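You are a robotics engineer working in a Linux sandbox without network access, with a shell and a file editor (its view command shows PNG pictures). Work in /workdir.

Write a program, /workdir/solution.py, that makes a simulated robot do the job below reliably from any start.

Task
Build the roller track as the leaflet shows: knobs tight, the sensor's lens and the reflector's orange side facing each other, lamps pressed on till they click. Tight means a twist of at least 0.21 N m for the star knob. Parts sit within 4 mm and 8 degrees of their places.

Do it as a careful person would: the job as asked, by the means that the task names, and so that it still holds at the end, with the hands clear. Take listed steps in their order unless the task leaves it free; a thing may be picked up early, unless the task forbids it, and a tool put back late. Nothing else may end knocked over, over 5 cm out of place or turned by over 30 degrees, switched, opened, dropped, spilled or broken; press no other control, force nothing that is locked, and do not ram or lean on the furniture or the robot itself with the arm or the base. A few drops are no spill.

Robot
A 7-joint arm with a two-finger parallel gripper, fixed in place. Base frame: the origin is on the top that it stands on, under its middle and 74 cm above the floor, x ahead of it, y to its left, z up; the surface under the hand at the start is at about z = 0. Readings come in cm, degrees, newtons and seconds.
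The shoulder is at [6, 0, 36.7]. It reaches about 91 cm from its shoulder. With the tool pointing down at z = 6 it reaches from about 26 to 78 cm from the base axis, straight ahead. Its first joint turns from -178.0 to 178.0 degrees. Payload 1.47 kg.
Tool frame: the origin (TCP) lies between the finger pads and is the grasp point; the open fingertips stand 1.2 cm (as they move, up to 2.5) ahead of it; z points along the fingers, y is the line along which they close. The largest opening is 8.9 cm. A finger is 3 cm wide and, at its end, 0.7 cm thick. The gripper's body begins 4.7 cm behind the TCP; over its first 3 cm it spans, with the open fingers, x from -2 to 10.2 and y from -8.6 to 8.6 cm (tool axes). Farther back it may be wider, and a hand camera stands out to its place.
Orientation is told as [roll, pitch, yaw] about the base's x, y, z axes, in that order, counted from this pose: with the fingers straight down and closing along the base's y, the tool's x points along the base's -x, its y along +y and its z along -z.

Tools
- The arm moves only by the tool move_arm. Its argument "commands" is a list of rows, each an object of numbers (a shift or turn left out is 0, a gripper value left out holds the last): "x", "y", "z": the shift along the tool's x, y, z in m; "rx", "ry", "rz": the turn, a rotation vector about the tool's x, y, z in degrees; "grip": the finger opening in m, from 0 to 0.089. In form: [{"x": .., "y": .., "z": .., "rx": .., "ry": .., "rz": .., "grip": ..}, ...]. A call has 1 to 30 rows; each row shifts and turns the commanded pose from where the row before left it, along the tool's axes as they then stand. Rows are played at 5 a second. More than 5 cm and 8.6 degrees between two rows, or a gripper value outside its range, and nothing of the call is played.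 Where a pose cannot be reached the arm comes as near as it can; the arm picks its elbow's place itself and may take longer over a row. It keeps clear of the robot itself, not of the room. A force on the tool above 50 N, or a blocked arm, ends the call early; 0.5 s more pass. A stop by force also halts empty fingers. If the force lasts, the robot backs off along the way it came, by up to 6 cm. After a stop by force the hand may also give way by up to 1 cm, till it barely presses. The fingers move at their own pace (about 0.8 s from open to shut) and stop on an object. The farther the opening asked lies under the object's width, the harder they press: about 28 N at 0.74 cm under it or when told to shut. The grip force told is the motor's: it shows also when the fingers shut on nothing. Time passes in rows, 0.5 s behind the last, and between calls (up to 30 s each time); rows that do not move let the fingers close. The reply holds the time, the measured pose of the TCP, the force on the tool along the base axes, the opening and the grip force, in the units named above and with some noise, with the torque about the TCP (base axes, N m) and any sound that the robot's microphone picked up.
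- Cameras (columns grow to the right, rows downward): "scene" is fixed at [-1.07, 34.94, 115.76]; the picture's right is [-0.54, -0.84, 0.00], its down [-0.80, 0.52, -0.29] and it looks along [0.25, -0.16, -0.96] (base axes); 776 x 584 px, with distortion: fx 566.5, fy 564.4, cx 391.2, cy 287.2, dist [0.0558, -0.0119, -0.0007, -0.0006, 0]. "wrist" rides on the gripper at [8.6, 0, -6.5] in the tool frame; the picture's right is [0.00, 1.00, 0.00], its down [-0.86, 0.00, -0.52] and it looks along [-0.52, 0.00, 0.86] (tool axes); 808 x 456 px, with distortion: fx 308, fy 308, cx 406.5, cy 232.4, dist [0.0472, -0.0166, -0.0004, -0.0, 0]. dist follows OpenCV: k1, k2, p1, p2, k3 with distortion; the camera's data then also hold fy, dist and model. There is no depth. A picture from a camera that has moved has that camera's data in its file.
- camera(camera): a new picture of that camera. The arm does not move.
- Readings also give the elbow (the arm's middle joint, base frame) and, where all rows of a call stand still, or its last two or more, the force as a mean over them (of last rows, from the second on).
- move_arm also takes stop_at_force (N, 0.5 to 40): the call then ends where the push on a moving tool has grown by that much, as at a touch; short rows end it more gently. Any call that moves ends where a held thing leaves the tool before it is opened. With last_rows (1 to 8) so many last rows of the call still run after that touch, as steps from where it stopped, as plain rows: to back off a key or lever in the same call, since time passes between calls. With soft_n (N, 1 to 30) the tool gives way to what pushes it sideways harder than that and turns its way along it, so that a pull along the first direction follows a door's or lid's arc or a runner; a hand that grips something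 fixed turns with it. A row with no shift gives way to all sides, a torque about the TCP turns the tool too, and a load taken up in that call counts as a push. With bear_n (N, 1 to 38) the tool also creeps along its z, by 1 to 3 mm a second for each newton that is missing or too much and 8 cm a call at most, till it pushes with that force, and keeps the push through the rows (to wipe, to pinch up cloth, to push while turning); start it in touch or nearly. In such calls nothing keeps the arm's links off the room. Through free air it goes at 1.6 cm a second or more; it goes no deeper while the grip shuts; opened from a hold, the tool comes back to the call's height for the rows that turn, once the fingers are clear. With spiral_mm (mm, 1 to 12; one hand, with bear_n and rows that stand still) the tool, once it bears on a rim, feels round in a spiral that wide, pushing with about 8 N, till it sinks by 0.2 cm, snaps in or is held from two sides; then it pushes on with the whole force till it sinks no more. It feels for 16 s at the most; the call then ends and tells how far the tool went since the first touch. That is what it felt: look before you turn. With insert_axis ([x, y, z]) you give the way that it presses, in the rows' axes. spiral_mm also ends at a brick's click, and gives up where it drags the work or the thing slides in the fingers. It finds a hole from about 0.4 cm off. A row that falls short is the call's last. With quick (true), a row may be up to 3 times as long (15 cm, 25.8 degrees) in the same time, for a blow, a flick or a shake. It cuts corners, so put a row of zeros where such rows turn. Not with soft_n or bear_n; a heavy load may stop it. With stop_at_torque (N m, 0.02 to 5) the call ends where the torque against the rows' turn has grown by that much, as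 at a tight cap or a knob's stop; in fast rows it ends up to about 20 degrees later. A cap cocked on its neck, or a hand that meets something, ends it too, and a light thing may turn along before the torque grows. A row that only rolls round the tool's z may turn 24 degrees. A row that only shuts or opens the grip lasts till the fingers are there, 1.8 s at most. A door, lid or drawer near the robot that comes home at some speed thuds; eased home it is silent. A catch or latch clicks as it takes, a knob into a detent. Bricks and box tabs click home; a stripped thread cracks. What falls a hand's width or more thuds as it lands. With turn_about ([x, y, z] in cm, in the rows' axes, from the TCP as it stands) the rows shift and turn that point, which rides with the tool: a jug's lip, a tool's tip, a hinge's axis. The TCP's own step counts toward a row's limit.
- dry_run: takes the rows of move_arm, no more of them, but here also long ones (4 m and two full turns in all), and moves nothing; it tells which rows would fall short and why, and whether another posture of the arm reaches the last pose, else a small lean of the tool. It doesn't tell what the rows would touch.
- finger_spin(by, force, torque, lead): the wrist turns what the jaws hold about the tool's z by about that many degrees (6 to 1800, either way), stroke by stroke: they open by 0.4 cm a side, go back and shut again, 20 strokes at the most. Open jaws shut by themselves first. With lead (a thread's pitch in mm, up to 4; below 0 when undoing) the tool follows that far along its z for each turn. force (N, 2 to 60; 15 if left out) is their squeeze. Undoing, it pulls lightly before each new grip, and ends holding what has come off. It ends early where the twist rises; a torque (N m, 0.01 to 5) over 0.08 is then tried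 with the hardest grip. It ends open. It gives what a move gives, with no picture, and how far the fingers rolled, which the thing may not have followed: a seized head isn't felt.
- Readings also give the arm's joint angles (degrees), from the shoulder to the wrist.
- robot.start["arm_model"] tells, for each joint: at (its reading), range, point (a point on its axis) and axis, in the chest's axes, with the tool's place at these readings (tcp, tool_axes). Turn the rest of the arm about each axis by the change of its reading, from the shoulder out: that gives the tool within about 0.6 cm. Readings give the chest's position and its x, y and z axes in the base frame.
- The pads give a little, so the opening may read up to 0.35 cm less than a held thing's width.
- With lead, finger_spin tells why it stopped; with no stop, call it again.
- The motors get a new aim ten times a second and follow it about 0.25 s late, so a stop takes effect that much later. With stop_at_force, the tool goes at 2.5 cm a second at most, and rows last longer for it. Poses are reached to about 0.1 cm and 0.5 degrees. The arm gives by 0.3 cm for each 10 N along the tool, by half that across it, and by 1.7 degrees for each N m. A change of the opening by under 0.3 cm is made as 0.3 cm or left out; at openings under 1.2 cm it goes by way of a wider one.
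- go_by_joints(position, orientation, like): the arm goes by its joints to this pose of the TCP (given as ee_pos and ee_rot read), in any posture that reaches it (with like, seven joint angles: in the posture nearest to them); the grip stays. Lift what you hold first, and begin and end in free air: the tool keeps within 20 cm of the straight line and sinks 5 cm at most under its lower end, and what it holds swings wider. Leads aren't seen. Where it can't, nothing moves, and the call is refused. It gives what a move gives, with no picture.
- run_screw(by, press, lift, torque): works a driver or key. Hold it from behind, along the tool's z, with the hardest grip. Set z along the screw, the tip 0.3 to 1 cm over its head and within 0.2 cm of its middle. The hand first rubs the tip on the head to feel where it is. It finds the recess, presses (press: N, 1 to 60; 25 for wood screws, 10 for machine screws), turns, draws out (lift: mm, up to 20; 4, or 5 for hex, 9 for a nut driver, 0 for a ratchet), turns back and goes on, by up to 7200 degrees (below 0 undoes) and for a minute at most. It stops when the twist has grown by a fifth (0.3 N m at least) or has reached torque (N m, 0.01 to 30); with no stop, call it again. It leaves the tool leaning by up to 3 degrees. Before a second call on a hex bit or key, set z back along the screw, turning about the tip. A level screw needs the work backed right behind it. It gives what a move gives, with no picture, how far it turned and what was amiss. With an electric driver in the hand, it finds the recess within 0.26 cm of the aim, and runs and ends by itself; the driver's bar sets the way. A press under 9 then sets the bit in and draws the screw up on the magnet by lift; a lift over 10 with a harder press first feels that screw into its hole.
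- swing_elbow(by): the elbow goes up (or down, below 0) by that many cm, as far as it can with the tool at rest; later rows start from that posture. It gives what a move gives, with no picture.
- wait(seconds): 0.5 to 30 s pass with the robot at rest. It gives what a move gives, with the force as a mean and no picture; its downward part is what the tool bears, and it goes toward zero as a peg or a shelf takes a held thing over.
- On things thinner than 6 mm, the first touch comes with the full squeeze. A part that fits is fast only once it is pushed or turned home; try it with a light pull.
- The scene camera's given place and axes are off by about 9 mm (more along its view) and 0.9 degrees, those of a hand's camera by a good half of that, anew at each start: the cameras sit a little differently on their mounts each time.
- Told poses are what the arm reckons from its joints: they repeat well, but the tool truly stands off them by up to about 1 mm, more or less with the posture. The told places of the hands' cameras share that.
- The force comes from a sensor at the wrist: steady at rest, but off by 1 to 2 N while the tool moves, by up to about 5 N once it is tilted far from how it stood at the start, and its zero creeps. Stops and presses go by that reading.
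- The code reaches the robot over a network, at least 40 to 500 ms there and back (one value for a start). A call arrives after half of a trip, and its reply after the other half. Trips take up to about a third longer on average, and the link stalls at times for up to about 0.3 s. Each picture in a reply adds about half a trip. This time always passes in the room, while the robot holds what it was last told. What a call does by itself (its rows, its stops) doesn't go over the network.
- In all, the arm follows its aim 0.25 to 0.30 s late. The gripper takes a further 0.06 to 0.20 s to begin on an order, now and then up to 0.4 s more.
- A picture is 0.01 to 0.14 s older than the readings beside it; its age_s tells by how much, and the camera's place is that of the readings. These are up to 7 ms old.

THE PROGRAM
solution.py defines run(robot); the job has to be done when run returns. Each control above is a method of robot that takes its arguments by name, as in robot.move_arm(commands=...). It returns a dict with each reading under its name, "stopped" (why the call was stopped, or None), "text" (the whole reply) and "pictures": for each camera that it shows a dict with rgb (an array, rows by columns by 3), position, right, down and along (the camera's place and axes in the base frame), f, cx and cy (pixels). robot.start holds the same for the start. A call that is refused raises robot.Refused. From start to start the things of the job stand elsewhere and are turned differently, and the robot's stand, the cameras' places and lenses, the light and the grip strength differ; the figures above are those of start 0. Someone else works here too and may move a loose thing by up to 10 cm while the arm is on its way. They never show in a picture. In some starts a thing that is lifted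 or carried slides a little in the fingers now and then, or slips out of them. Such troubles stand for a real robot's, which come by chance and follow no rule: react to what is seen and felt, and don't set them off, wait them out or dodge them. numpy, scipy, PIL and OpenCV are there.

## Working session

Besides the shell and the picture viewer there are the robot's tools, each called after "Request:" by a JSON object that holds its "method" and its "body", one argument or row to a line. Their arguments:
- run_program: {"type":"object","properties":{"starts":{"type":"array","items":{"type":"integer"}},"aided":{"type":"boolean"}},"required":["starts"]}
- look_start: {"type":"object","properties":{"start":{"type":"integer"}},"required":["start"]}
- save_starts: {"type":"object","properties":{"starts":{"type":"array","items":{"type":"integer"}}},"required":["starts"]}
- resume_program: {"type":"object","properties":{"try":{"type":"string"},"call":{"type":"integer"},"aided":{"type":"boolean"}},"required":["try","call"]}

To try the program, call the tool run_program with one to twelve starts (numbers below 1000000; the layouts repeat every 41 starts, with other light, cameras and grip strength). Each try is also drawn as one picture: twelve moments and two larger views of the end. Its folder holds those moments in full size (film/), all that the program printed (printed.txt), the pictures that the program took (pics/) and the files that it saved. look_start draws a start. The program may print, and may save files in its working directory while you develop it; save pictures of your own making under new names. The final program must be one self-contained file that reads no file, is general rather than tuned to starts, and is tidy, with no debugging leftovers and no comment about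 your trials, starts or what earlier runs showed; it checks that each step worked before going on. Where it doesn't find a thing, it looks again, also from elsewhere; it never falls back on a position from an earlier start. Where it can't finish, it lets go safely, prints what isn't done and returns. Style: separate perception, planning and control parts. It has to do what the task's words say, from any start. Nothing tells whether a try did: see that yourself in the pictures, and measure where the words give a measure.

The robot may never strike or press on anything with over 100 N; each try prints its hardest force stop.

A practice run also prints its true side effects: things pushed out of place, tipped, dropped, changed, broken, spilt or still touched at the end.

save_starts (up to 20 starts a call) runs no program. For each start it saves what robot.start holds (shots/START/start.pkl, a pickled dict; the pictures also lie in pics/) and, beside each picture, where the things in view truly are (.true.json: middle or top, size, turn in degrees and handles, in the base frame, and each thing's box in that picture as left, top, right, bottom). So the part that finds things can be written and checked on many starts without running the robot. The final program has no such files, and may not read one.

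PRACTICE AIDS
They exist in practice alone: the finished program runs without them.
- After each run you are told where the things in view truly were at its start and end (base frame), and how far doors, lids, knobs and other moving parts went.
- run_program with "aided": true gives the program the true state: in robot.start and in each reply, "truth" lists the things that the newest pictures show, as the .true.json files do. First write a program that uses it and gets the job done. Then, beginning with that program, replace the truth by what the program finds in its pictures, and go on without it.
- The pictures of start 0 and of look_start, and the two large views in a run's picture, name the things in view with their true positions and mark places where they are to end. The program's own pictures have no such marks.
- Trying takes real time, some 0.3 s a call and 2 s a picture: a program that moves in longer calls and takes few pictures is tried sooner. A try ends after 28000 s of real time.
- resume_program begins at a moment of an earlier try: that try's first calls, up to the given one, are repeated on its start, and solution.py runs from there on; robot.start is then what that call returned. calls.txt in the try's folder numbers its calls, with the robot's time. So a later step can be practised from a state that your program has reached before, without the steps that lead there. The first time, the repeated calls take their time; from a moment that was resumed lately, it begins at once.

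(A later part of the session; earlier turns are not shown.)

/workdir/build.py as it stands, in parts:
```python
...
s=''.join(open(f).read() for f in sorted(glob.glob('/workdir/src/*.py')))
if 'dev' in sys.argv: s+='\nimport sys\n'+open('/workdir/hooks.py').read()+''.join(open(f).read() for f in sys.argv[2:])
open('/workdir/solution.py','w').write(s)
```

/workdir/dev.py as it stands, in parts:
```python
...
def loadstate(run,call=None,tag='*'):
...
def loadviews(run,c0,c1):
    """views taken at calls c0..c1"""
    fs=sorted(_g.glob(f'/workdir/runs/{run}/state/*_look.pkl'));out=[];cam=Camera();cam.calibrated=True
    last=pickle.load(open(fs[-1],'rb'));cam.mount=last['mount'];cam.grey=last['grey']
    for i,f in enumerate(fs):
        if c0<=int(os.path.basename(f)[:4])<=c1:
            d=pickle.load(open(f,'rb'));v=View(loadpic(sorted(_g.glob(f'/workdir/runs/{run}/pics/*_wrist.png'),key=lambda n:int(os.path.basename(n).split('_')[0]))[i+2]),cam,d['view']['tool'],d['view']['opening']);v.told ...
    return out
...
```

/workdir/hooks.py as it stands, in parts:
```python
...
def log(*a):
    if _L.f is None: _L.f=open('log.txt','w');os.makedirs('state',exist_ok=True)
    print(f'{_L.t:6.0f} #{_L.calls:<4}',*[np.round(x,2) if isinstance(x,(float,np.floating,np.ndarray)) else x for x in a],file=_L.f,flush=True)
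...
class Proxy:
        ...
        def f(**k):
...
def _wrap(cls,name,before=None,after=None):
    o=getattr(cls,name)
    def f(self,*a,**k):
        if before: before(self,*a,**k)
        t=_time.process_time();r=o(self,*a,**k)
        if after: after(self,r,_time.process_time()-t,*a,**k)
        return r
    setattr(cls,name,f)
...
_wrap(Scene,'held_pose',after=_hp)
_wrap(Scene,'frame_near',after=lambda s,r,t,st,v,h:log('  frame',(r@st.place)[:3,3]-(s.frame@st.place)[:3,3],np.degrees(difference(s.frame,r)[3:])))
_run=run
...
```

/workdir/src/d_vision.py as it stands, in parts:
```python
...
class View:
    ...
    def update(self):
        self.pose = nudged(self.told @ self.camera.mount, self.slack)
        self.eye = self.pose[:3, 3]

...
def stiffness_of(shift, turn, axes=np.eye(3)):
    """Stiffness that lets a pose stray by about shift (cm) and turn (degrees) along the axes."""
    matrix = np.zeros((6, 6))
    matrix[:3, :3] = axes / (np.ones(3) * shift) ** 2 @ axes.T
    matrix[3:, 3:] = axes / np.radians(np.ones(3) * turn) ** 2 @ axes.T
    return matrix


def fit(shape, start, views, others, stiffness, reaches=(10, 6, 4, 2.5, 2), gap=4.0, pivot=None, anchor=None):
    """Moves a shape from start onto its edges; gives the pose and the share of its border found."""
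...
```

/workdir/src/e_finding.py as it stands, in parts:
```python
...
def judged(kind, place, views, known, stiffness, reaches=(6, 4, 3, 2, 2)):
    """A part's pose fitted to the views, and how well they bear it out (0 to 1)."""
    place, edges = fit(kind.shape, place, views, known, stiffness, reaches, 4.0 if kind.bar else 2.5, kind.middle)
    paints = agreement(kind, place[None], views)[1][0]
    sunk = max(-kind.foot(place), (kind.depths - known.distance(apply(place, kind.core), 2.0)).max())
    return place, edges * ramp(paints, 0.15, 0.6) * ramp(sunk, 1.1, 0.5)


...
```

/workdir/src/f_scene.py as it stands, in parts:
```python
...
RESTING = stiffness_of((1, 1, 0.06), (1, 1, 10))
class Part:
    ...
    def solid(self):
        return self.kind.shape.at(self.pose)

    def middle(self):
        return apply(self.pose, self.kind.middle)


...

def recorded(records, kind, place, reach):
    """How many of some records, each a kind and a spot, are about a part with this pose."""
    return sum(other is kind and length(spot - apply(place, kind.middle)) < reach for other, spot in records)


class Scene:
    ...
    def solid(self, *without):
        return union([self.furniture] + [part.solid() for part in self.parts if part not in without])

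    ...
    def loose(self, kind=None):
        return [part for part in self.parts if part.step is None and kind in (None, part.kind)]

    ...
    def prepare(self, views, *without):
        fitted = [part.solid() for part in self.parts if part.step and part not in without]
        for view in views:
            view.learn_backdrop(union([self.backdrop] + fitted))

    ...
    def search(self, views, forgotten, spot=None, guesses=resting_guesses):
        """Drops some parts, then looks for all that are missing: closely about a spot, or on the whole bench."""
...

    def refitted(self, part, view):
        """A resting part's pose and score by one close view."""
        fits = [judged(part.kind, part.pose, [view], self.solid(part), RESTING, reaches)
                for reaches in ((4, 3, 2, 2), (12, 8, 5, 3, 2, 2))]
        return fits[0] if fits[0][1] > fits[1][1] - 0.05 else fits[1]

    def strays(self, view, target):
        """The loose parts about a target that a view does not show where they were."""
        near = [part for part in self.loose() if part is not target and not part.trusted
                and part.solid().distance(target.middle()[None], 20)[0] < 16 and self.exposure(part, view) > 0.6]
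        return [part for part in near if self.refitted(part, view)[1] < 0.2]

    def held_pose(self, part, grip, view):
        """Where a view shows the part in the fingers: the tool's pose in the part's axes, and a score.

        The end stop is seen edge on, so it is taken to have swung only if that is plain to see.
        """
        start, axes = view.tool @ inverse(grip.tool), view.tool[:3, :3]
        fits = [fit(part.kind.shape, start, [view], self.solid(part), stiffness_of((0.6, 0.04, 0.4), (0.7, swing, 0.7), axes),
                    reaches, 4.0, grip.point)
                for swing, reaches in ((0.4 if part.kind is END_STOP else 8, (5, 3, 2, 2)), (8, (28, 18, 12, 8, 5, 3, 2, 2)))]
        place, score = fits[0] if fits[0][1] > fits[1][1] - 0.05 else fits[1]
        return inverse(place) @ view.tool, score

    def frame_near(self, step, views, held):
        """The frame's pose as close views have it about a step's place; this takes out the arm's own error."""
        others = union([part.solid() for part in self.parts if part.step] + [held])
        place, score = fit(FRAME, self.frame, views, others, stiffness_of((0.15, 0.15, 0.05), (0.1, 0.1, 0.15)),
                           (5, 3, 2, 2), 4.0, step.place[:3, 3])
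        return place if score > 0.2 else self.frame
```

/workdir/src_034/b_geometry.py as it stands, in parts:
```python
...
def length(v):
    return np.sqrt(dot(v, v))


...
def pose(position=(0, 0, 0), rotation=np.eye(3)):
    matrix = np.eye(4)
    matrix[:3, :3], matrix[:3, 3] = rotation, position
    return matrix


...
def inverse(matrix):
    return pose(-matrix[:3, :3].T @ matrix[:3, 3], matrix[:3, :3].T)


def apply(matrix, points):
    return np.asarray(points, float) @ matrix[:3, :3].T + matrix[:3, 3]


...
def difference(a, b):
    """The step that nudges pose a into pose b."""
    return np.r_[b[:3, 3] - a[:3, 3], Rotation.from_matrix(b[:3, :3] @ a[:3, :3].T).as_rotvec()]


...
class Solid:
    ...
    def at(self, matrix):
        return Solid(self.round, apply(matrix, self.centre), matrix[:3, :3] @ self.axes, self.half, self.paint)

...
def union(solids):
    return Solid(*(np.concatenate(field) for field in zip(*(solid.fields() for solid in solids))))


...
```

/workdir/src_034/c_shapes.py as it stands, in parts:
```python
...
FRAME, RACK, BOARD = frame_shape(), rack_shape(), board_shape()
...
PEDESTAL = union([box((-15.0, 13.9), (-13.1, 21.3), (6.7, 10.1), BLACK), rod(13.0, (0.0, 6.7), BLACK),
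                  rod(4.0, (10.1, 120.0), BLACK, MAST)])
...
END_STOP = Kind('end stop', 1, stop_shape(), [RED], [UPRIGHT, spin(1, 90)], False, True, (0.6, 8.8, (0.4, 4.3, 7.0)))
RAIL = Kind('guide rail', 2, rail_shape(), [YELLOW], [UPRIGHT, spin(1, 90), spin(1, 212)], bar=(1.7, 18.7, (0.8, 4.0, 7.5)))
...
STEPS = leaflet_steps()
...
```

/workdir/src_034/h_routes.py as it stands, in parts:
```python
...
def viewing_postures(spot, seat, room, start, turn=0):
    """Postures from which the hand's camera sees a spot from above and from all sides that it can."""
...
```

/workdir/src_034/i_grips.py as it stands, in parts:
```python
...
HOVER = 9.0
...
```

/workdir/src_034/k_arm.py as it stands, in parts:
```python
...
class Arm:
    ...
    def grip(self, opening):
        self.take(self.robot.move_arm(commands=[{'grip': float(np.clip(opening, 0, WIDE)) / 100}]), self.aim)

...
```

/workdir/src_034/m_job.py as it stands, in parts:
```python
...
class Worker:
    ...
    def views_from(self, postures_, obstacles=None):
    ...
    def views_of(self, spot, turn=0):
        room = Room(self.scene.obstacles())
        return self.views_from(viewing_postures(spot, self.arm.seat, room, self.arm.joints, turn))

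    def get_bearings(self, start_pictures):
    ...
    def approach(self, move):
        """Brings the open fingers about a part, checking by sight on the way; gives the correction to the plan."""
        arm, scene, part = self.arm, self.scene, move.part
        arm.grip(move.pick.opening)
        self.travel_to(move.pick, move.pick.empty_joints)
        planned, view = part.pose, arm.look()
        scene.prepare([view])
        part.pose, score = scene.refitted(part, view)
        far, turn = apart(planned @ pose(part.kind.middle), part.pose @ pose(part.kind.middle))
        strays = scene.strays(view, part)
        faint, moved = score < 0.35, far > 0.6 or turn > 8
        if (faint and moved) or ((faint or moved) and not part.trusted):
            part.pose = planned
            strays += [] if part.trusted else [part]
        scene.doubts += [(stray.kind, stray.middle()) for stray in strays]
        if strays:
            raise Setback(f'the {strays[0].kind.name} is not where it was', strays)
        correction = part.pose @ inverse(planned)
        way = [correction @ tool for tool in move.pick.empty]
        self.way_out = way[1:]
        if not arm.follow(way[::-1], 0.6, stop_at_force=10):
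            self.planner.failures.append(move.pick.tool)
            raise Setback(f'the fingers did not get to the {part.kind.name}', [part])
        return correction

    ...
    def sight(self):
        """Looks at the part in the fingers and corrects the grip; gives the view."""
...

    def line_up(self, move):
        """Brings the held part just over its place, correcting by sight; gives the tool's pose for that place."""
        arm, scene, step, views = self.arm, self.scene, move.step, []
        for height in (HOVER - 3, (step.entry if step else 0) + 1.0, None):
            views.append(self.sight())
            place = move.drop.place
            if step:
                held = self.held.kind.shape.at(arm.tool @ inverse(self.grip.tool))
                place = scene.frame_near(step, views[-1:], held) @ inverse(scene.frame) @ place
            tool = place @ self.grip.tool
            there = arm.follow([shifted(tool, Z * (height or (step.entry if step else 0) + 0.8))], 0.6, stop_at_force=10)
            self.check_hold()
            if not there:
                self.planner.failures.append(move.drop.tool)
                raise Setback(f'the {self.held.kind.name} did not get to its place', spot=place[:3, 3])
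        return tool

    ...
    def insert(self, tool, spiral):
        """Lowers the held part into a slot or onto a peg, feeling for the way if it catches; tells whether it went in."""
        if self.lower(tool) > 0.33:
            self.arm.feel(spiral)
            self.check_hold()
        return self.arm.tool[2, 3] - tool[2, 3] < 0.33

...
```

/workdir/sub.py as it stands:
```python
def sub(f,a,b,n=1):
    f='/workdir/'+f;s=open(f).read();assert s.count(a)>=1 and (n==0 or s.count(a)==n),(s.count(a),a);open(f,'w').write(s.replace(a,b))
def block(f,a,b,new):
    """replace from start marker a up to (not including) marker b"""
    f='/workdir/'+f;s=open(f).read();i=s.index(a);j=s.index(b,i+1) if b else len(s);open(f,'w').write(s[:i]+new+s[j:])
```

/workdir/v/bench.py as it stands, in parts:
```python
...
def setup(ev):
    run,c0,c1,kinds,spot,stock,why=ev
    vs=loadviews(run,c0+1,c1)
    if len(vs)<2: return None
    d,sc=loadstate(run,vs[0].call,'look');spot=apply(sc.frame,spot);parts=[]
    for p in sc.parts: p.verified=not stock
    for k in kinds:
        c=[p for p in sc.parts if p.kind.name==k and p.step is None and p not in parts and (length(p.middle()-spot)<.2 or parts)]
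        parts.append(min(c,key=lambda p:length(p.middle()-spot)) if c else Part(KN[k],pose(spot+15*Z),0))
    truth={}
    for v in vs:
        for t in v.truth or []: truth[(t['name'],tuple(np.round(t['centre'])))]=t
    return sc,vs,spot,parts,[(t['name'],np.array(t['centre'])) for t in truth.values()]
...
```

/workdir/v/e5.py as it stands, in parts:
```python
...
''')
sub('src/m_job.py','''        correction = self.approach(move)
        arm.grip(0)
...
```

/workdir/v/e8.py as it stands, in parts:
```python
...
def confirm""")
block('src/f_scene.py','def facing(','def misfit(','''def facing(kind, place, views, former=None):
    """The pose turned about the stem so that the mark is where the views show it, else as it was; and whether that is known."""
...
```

```bash
cd /workdir && cat > v/e9.py <<'E'
import sys;sys.path.insert(0,'/workdir')
from sub import *
block('src/f_scene.py','    def held_pose(',None,'''    def held_pose(self, part, grip, view):
        """Where a view shows the part in the fingers: the tool's pose in the part's axes, and a score.

        The end stop is seen edge on: only its slide along its length is measured, and a swing if that is plain to see.
        """
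        start, axes = view.tool @ inverse(grip.tool), view.tool[:3, :3]
        shift, turn, swing = ((0.6, 0.01, 0.01), 0.2, 0.4) if part.kind is END_STOP else ((0.6, 0.04, 0.4), 0.7, 8)
        place, score = near_or_far(
            fit(part.kind.shape, start, [view], self.solid(part), stiffness_of(shift, (turn, about_y, turn), axes), reaches,
                4.0, grip.point) for about_y, reaches in ((swing, (5, 3, 2, 2)), (8, (28, 18, 12, 8, 5, 3, 2, 2))))
        return inverse(place) @ view.tool, score

    def frame_in(self, view, spot, start, *hiding):
        """The frame's pose as a view has it about a spot. It differs from the known one by the arm's own error."""
        others = union([PEDESTAL, *hiding] + [part.solid() for part in self.parts if part.step])
        place, score = near_or_far(fit(FRAME, start, [view], others, stiffness_of((0.2, 0.2, 0.08), (0.1, 0.1, 0.15)), reaches,
                                       4.0, apply(inverse(self.frame), spot)) for reaches in ((5, 3, 2, 2), (12, 8, 5, 3, 2, 2)))
        return place if score > 0.2 else start

    def register(self, view, spot, *hiding):
        """Takes the arm's own error out of a view of a spot near the frame."""
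        if (np.abs(apply(inverse(self.frame), spot)[:2]) < (22, 30)).all():
            view.slack = difference(view.pose, self.frame @ inverse(self.frame_in(view, spot, self.frame, *hiding)) @ view.pose)
            view.update()
''')
block('src/f_scene.py','    def refitted(','    def strays(','''    def refitted(self, part, view):
        """A resting part's pose and score by one close view."""
        return near_or_far(judged(part.kind, part.pose, [view], self.solid(part), RESTING, reaches)
                           for reaches in ((4, 3, 2, 2), (12, 8, 5, 3, 2, 2)))

''')
sub('src/f_scene.py','def recorded(','''def near_or_far(fits):
    """Of a fit close to what was expected and one that looked farther: the first, unless the second is plainly better."""
    near, far = fits
    return near if near[1] > far[1] - 0.05 else far


def recorded(''')
block('src/m_job.py','    def line_up(','            tool = place @ self.grip.tool','''    def line_up(self, move):
        """Brings the held part just over its place, correcting by sight; gives the tool's pose for that place."""
        arm, scene, step, frame = self.arm, self.scene, move.step, self.scene.frame
        for height in (HOVER - 3, (step.entry if step else 0) + 1.0, None):
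            view = self.sight()
            if step:
                held = self.held.kind.shape.at(arm.tool @ inverse(self.grip.tool))
                frame = scene.frame_in(view, move.drop.place[:3, 3], frame, held)
            place = frame @ inverse(scene.frame) @ move.drop.place
''')
sub('src/m_job.py','''        return self.views_from(viewing_postures(spot, self.arm.seat, room, self.arm.joints, turn))
''','''        views = self.views_from(viewing_postures(spot, self.arm.seat, room, self.arm.joints, turn))
        for view in views:
            self.scene.register(view, spot)
        return views
''')
sub('src/m_job.py','''        scene.prepare([view])
        part.pose, score = scene.refitted(part, view)
        aslant''','''        scene.register(view, part.middle(), part.solid())
        scene.prepare([view])
        part.pose, score = scene.refitted(part, view)
        aslant''')
sub('hooks.py',"_wrap(Scene,'frame_near',after=lambda s,r,t,st,v,h:log('  frame',(r@st.place)[:3,3]-(s.frame@st.place)[:3,3],np.degrees(difference(s.frame,r)[3:])))",
"_wrap(Scene,'frame_in',after=lambda s,r,t,v,sp,*a:log('  frame',apply(r@inverse(s.frame),sp)-sp,np.degrees(difference(s.frame,r)[3:])))")
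sub('v/bench.py',"    for p in sc.parts: p.verified=not stock\n","    for p in sc.parts: p.verified=not stock\n    for v in vs: sc.register(v,spot)\n")
E
./py v/e9.py && cat > v/t16.py <<'E'
from dev import *
for run in sorted(os.listdir('runs'))[int(sys.argv[1])::2]:
    if int(run[:3])<31 or not os.path.exists(f'runs/{run}/log.txt'): continue
    for l in open(f'runs/{run}/log.txt'):
        m=re.search(r'ADVANCE (.*)',l)
        if m: step=next(s for s in STEPS if s.name==m[1])
        m=re.search(r'lowered, above (.*)',l)
        if m: ab=m[1]
        m=re.search(r'#(\d+) +refit leave guide rail',l)
        if m and step.kind is RAIL:
            c=int(m[1]);v=loadviews(run,c,c)[0];d,sc=loadstate(run,c,'look');G=sc.frame@step.place
            p=min(sc.loose(RAIL),key=lambda p:length(p.pose[:3,3]-G[:3,3]))
            if length(p.pose[:3,3]-G[:3,3])>2: continue
            p.pose=G;sc.register(v,p.middle(),p.solid());sc.prepare([v]);P,s=sc.refitted(p,v)
            Q,s2=judged(RAIL,P,[v],sc.solid(p),stiffness_of((.5,.5,.6),(3,3,3)),(8,5,3,2,2))
            t=min((np.array(t['centre']) for t in v.truth if 'rail' in t['name']),key=lambda x:length(x-p.middle()))
            H=[(0,y,0) for y in (-13.5,13.5)];f=lambda A:(apply(inverse(G)@A,H)-H).ravel()
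            print(run,c,step.name[:4],ab,'true',t-p.middle(),f'{s:.2f}',f(P),f'{s2:.2f}',f(Q),flush=True)
E
(timeout 570 ./py v/t16.py 0 > v/b0.txt 2>&1 & timeout 570 ./py v/t16.py 1 > v/b1.txt 2>&1; wait); cat v/b0.txt v/b1.txt | sort
```

```text
031_start1 289 far  -0.01 true [ 0.01 -0.01  0.01] 0.95 [-0.13  0.05  0.06 -0.02  0.05 -0.03] 0.95 [-0.14  0.05  0.08 -0.03  0.05 -0.03]
031_start1 312 near 0.06 true [0.01 0.09 0.01] 0.94 [ 0.01  0.16 -0.05  0.03  0.16  0.04] 0.95 [ 0.    0.18 -0.14  0.02  0.18  0.02]
031_start12 315 far  -0.01 true [ 0.07 -0.04  0.02] 0.95 [-0.02 -0.   -0.   -0.04 -0.    0.01] 0.95 [-0.02 -0.02  0.03 -0.04 -0.02  0.03]
031_start12 356 near 0.02 true [ 0.07 -0.04  0.02] 0.92 [ 0.05  0.05  0.01  0.06  0.05 -0.01] 0.92 [ 0.05  0.05  0.01  0.06  0.05 -0.01]
031_start28 297 far  0.08 true [ 0.01 -0.03  0.02] 0.94 [-0.    0.01  0.01 -0.06  0.01  0.  ] 0.94 [-0.    0.    0.05 -0.06  0.    0.01]
031_start28 319 near 0.08 true [ 0.01 -0.02  0.02] 0.90 [ 0.03 -0.07 -0.    0.04 -0.07  0.  ] 0.90 [ 0.03 -0.07 -0.04  0.04 -0.07 -0.01]
031_start4 311 far  0.04 true [-0.01 -0.01  0.02] 0.95 [-0.08 -0.05 -0.02 -0.04 -0.05  0.03] 0.95 [-0.09 -0.06 -0.02 -0.05 -0.06  0.04]
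031_start4 335 near 1.09 true [0.02 0.06 0.02] 0.94 [ 0.06  0.02 -0.02 -0.07  0.02  0.01] 0.94 [ 0.06  0.03 -0.04 -0.07  0.02  0.01]
031_start6 266 far  0.02 true [ 0.08 -0.11  0.01] 0.97 [-0.02 -0.04 -0.01  0.03 -0.04  0.  ] 0.97 [-0.02 -0.04 -0.02  0.03 -0.04  0.  ]
031_start6 287 near -0.01 true [ 0.18 -0.06  0.01] 0.93 [ 0.02  0.1   0.01  0.04  0.1  -0.02] 0.93 [ 0.01  0.1   0.01  0.04  0.1  -0.04]
032_start2 696 far  0.05 true [0.01 0.03 0.01] 0.93 [-0.06 -0.06  0.02  0.07 -0.06 -0.02] 0.93 [-0.06 -0.06  0.02  0.07 -0.06 -0.02]
032_start2 719 near 0.07 true [0.11 0.04 0.01] 0.95 [-0.03  0.05  0.   -0.02  0.05  0.01] 0.95 [-0.03  0.04  0.04 -0.02  0.04  0.02]
032_start22 519 far  -0.01 true [ 0.02 -0.02  0.02] 0.96 [ 0.04 -0.03 -0.01  0.03 -0.03  0.02] 0.95 [ 0.03 -0.04 -0.    0.03 -0.04  0.03]
032_start22 562 near -0.0 true [-0.08 -0.02  0.02] 0.90 [-0.04 -0.05  0.   -0.05 -0.05  0.  ] 0.89 [-0.04 -0.05 -0.   -0.05 -0.05  0.  ]
032_start7 349 far  0.01 true [-0.01  0.    0.01] 0.93 [-0.03 -0.06 -0.    0.05 -0.06  0.01] 0.93 [-0.03 -0.06 -0.02  0.05 -0.06  0.01]
032_start7 372 near 0.06 true [0.09 0.   0.01] 0.91 [ 0.08 -0.08 -0.01  0.09 -0.08  0.  ] 0.91 [ 0.08 -0.08 -0.02  0.09 -0.08  0.  ]
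033_start16 634 far  0.02 true [ 0.17 -0.03  0.02] 0.93 [-0.03 -0.07  0.03 -0.03 -0.07 -0.02] 0.93 [-0.03 -0.08  0.07 -0.03 -0.08 -0.01]
033_start16 675 near -0.03 true [ 0.17 -0.01  0.02] 0.89 [ 0.07  0.09  0.02  0.1   0.09 -0.01] 0.88 [0.09 0.07 0.14 0.11 0.07 0.02]
033_start19 307 far  0.03 true [ 0.17 -0.12  0.03] 0.97 [ 0.03  0.05  0.   -0.1   0.05 -0.  ] 0.98 [ 0.03  0.05 -0.03 -0.11  0.05 -0.01]
033_start19 332 near 0.08 true [ 0.07 -0.    0.02] 0.94 [-0.03  0.06  0.04  0.01  0.06 -0.02] 0.94 [-0.02  0.04  0.09  0.01  0.04 -0.  ]
033_start21 292 far  -0.02 true [-0.02 -0.09  0.01] 0.97 [ 0.09  0.02 -0.03 -0.12  0.02  0.03] 0.97 [ 0.09  0.11 -0.05 -0.12  0.11 -0.01]
033_start21 318 near 0.08 true [0.08 0.02 0.01] 0.96 [ 0.04 -0.05 -0.03  0.03 -0.05  0.02] 0.95 [ 0.03 -0.04 -0.13  0.03 -0.04  0.  ]
033_start23 384 far  -0.11 true [ 0.05 -0.06  0.03] 0.95 [-0.07  0.02  0.   -0.01  0.02  0.01] 0.95 [-0.07  0.02  0.01 -0.01  0.02  0.02]
033_start23 407 near 0.0 true [ 0.05 -0.05  0.03] 0.88 [ 0.04  0.07 -0.    0.03  0.07  0.03] 0.88 [0.05 0.06 0.11 0.03 0.06 0.07]
033_start24 298 far  -0.05 true [ 0.1  -0.1   0.02] 0.95 [ 0.03  0.09 -0.02  0.03  0.09  0.01] 0.95 [ 0.03  0.08 -0.02  0.02  0.08 -0.01]
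033_start24 318 near 0.01 true [0.1  0.01 0.02] 0.88 [-0.03 -0.01  0.02  0.02 -0.01 -0.01] 0.87 [-0.02 -0.03  0.15  0.03 -0.03  0.02]
033_start27 335 far  0.06 true [-0.03  0.01  0.02] 0.91 [ 0.01 -0.07  0.02  0.04 -0.07 -0.  ] 0.93 [ 0.02 -0.08  0.12  0.03 -0.08  0.02]
033_start27 357 near 0.04 true [0.07 0.05 0.02] 0.81 [0.07 0.08 0.   0.09 0.08 0.01] 0.81 [0.07 0.07 0.06 0.09 0.07 0.02]
033_start5 440 far  -0.02 true [ 0.08 -0.09  0.01] 0.92 [ 0.03  0.07  0.01 -0.07  0.07  0.01] 0.92 [ 0.05  0.13  0.07 -0.05  0.13  0.2 ]
033_start5 478 near -0.01 true [ 0.08 -0.03  0.02] 0.92 [ 0.08  0.04 -0.01 -0.03  0.04  0.02] 0.91 [ 0.1   0.06  0.02 -0.    0.06  0.21]
034_start10 332 far  -0.05 true [-0.    0.01  0.01] 0.89 [ 0.03 -0.02 -0.02 -0.11 -0.02  0.03] 0.88 [ 0.03 -0.02  0.07 -0.1  -0.02  0.12]
034_start10 352 near 0.07 true [-0.    0.01  0.01] 0.92 [ 0.06 -0.04 -0.01 -0.13 -0.04  0.  ] 0.92 [ 0.05 -0.04 -0.13 -0.14 -0.04 -0.02]
034_start11 509 far  -0.03 true [-0.04 -0.03  0.02] 0.89 [ 0.11  0.03  0.02 -0.02  0.03  0.  ] 0.89 [ 0.11  0.05  0.06 -0.01  0.05  0.16]
034_start11 532 near 0.07 true [-0.04  0.08  0.02] 0.91 [ 0.03 -0.05 -0.06 -0.   -0.05  0.05] 0.92 [ 0.02 -0.   -0.18 -0.01 -0.    0.01]
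034_start13 290 far  0.01 true [ 0.11 -0.15  0.02] 0.94 [-0.05  0.03 -0.01 -0.06  0.03  0.02] 0.95 [-0.04 -0.    0.05 -0.06 -0.    0.05]
034_start14 333 far  0.01 true [-0.03 -0.06  0.02] 0.89 [ 0.03  0.01  0.04 -0.02  0.01 -0.02] 0.88 [ 0.01  0.01  0.06 -0.03  0.01 -0.01]
034_start14 354 near 0.04 true [-0.03 -0.13  0.02] 0.85 [ 0.02  0.11  0.02  0.04  0.11 -0.01] 0.83 [0.02 0.05 0.06 0.04 0.05 0.03]
034_start15 280 far  0.22 true [ 0.25 -0.01  0.61] 0.83 [-0.15 -0.    0.07 -0.35 -0.   -0.04] 0.96 [-0.16  0.    0.12 -0.35 -0.01  0.88]
034_start15 305 near 0.89 true [-0.15  0.    0.01] 0.93 [ 0.02  0.08  0.07 -0.15  0.08 -0.09] 0.94 [ 0.    0.14 -0.06 -0.16  0.14 -0.15]
034_start15 452 far  0.01 true [-0.05 -0.11  0.01] 0.95 [ 0.02  0.11  0.03  0.06  0.11 -0.  ] 0.95 [0.02 0.03 0.06 0.06 0.03 0.04]
034_start15 470 near -0.02 true [ 0.05 -0.1   0.01] 0.94 [ 0.06 -0.03 -0.05  0.08 -0.03  0.03] 0.94 [ 0.06 -0.04 -0.06  0.08 -0.04  0.03]
034_start17 337 far  0.01 true [-0.01  0.06  0.02] 0.92 [ 0.09 -0.1  -0.01 -0.09 -0.1   0.01] 0.92 [ 0.08 -0.11 -0.02 -0.1  -0.11  0.02]
034_start17 358 near 0.83 true [-0.01  0.09  0.02] 0.91 [-0.12  0.16  0.04  0.07  0.16 -0.03] 0.91 [-0.12  0.15  0.1   0.07  0.15 -0.02]
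034_start18 315 far  -0.09 true [0.07 0.01 0.01] 0.96 [-0.01  0.01 -0.   -0.17  0.01  0.01] 0.95 [-0.02  0.05 -0.06 -0.17  0.05 -0.02]
034_start18 339 near 0.04 true [-0.03  0.02  0.01] 0.94 [-0.02 -0.04  0.   -0.02 -0.04 -0.02] 0.93 [-0.04 -0.02 -0.16 -0.03 -0.02 -0.05]
```

```bash
cd /workdir && ls && wc -l src/*.py
```

```text
__pycache__
ba.py
build.py
data
dev.py
ex.py
geo0.py
he0.npy
hooks.py
kin.py
m0.py
m1.py
mont.py
pfit.py
pics
poses0.pkl
probes
py
rect.py
runs
shots
solution.py
src
src_034
start0
sub.py
t.py
v
xp.py
    17 src/a_head.py
   256 src/b_geometry.py
   209 src/c_shapes.py
   295 src/d_vision.py
   410 src/e_finding.py
   215 src/f_scene.py
   163 src/g_kinematics.py
   184 src/h_routes.py
   406 src/i_grips.py
    93 src/k_arm.py
   449 src/m_job.py
  2697 total
```

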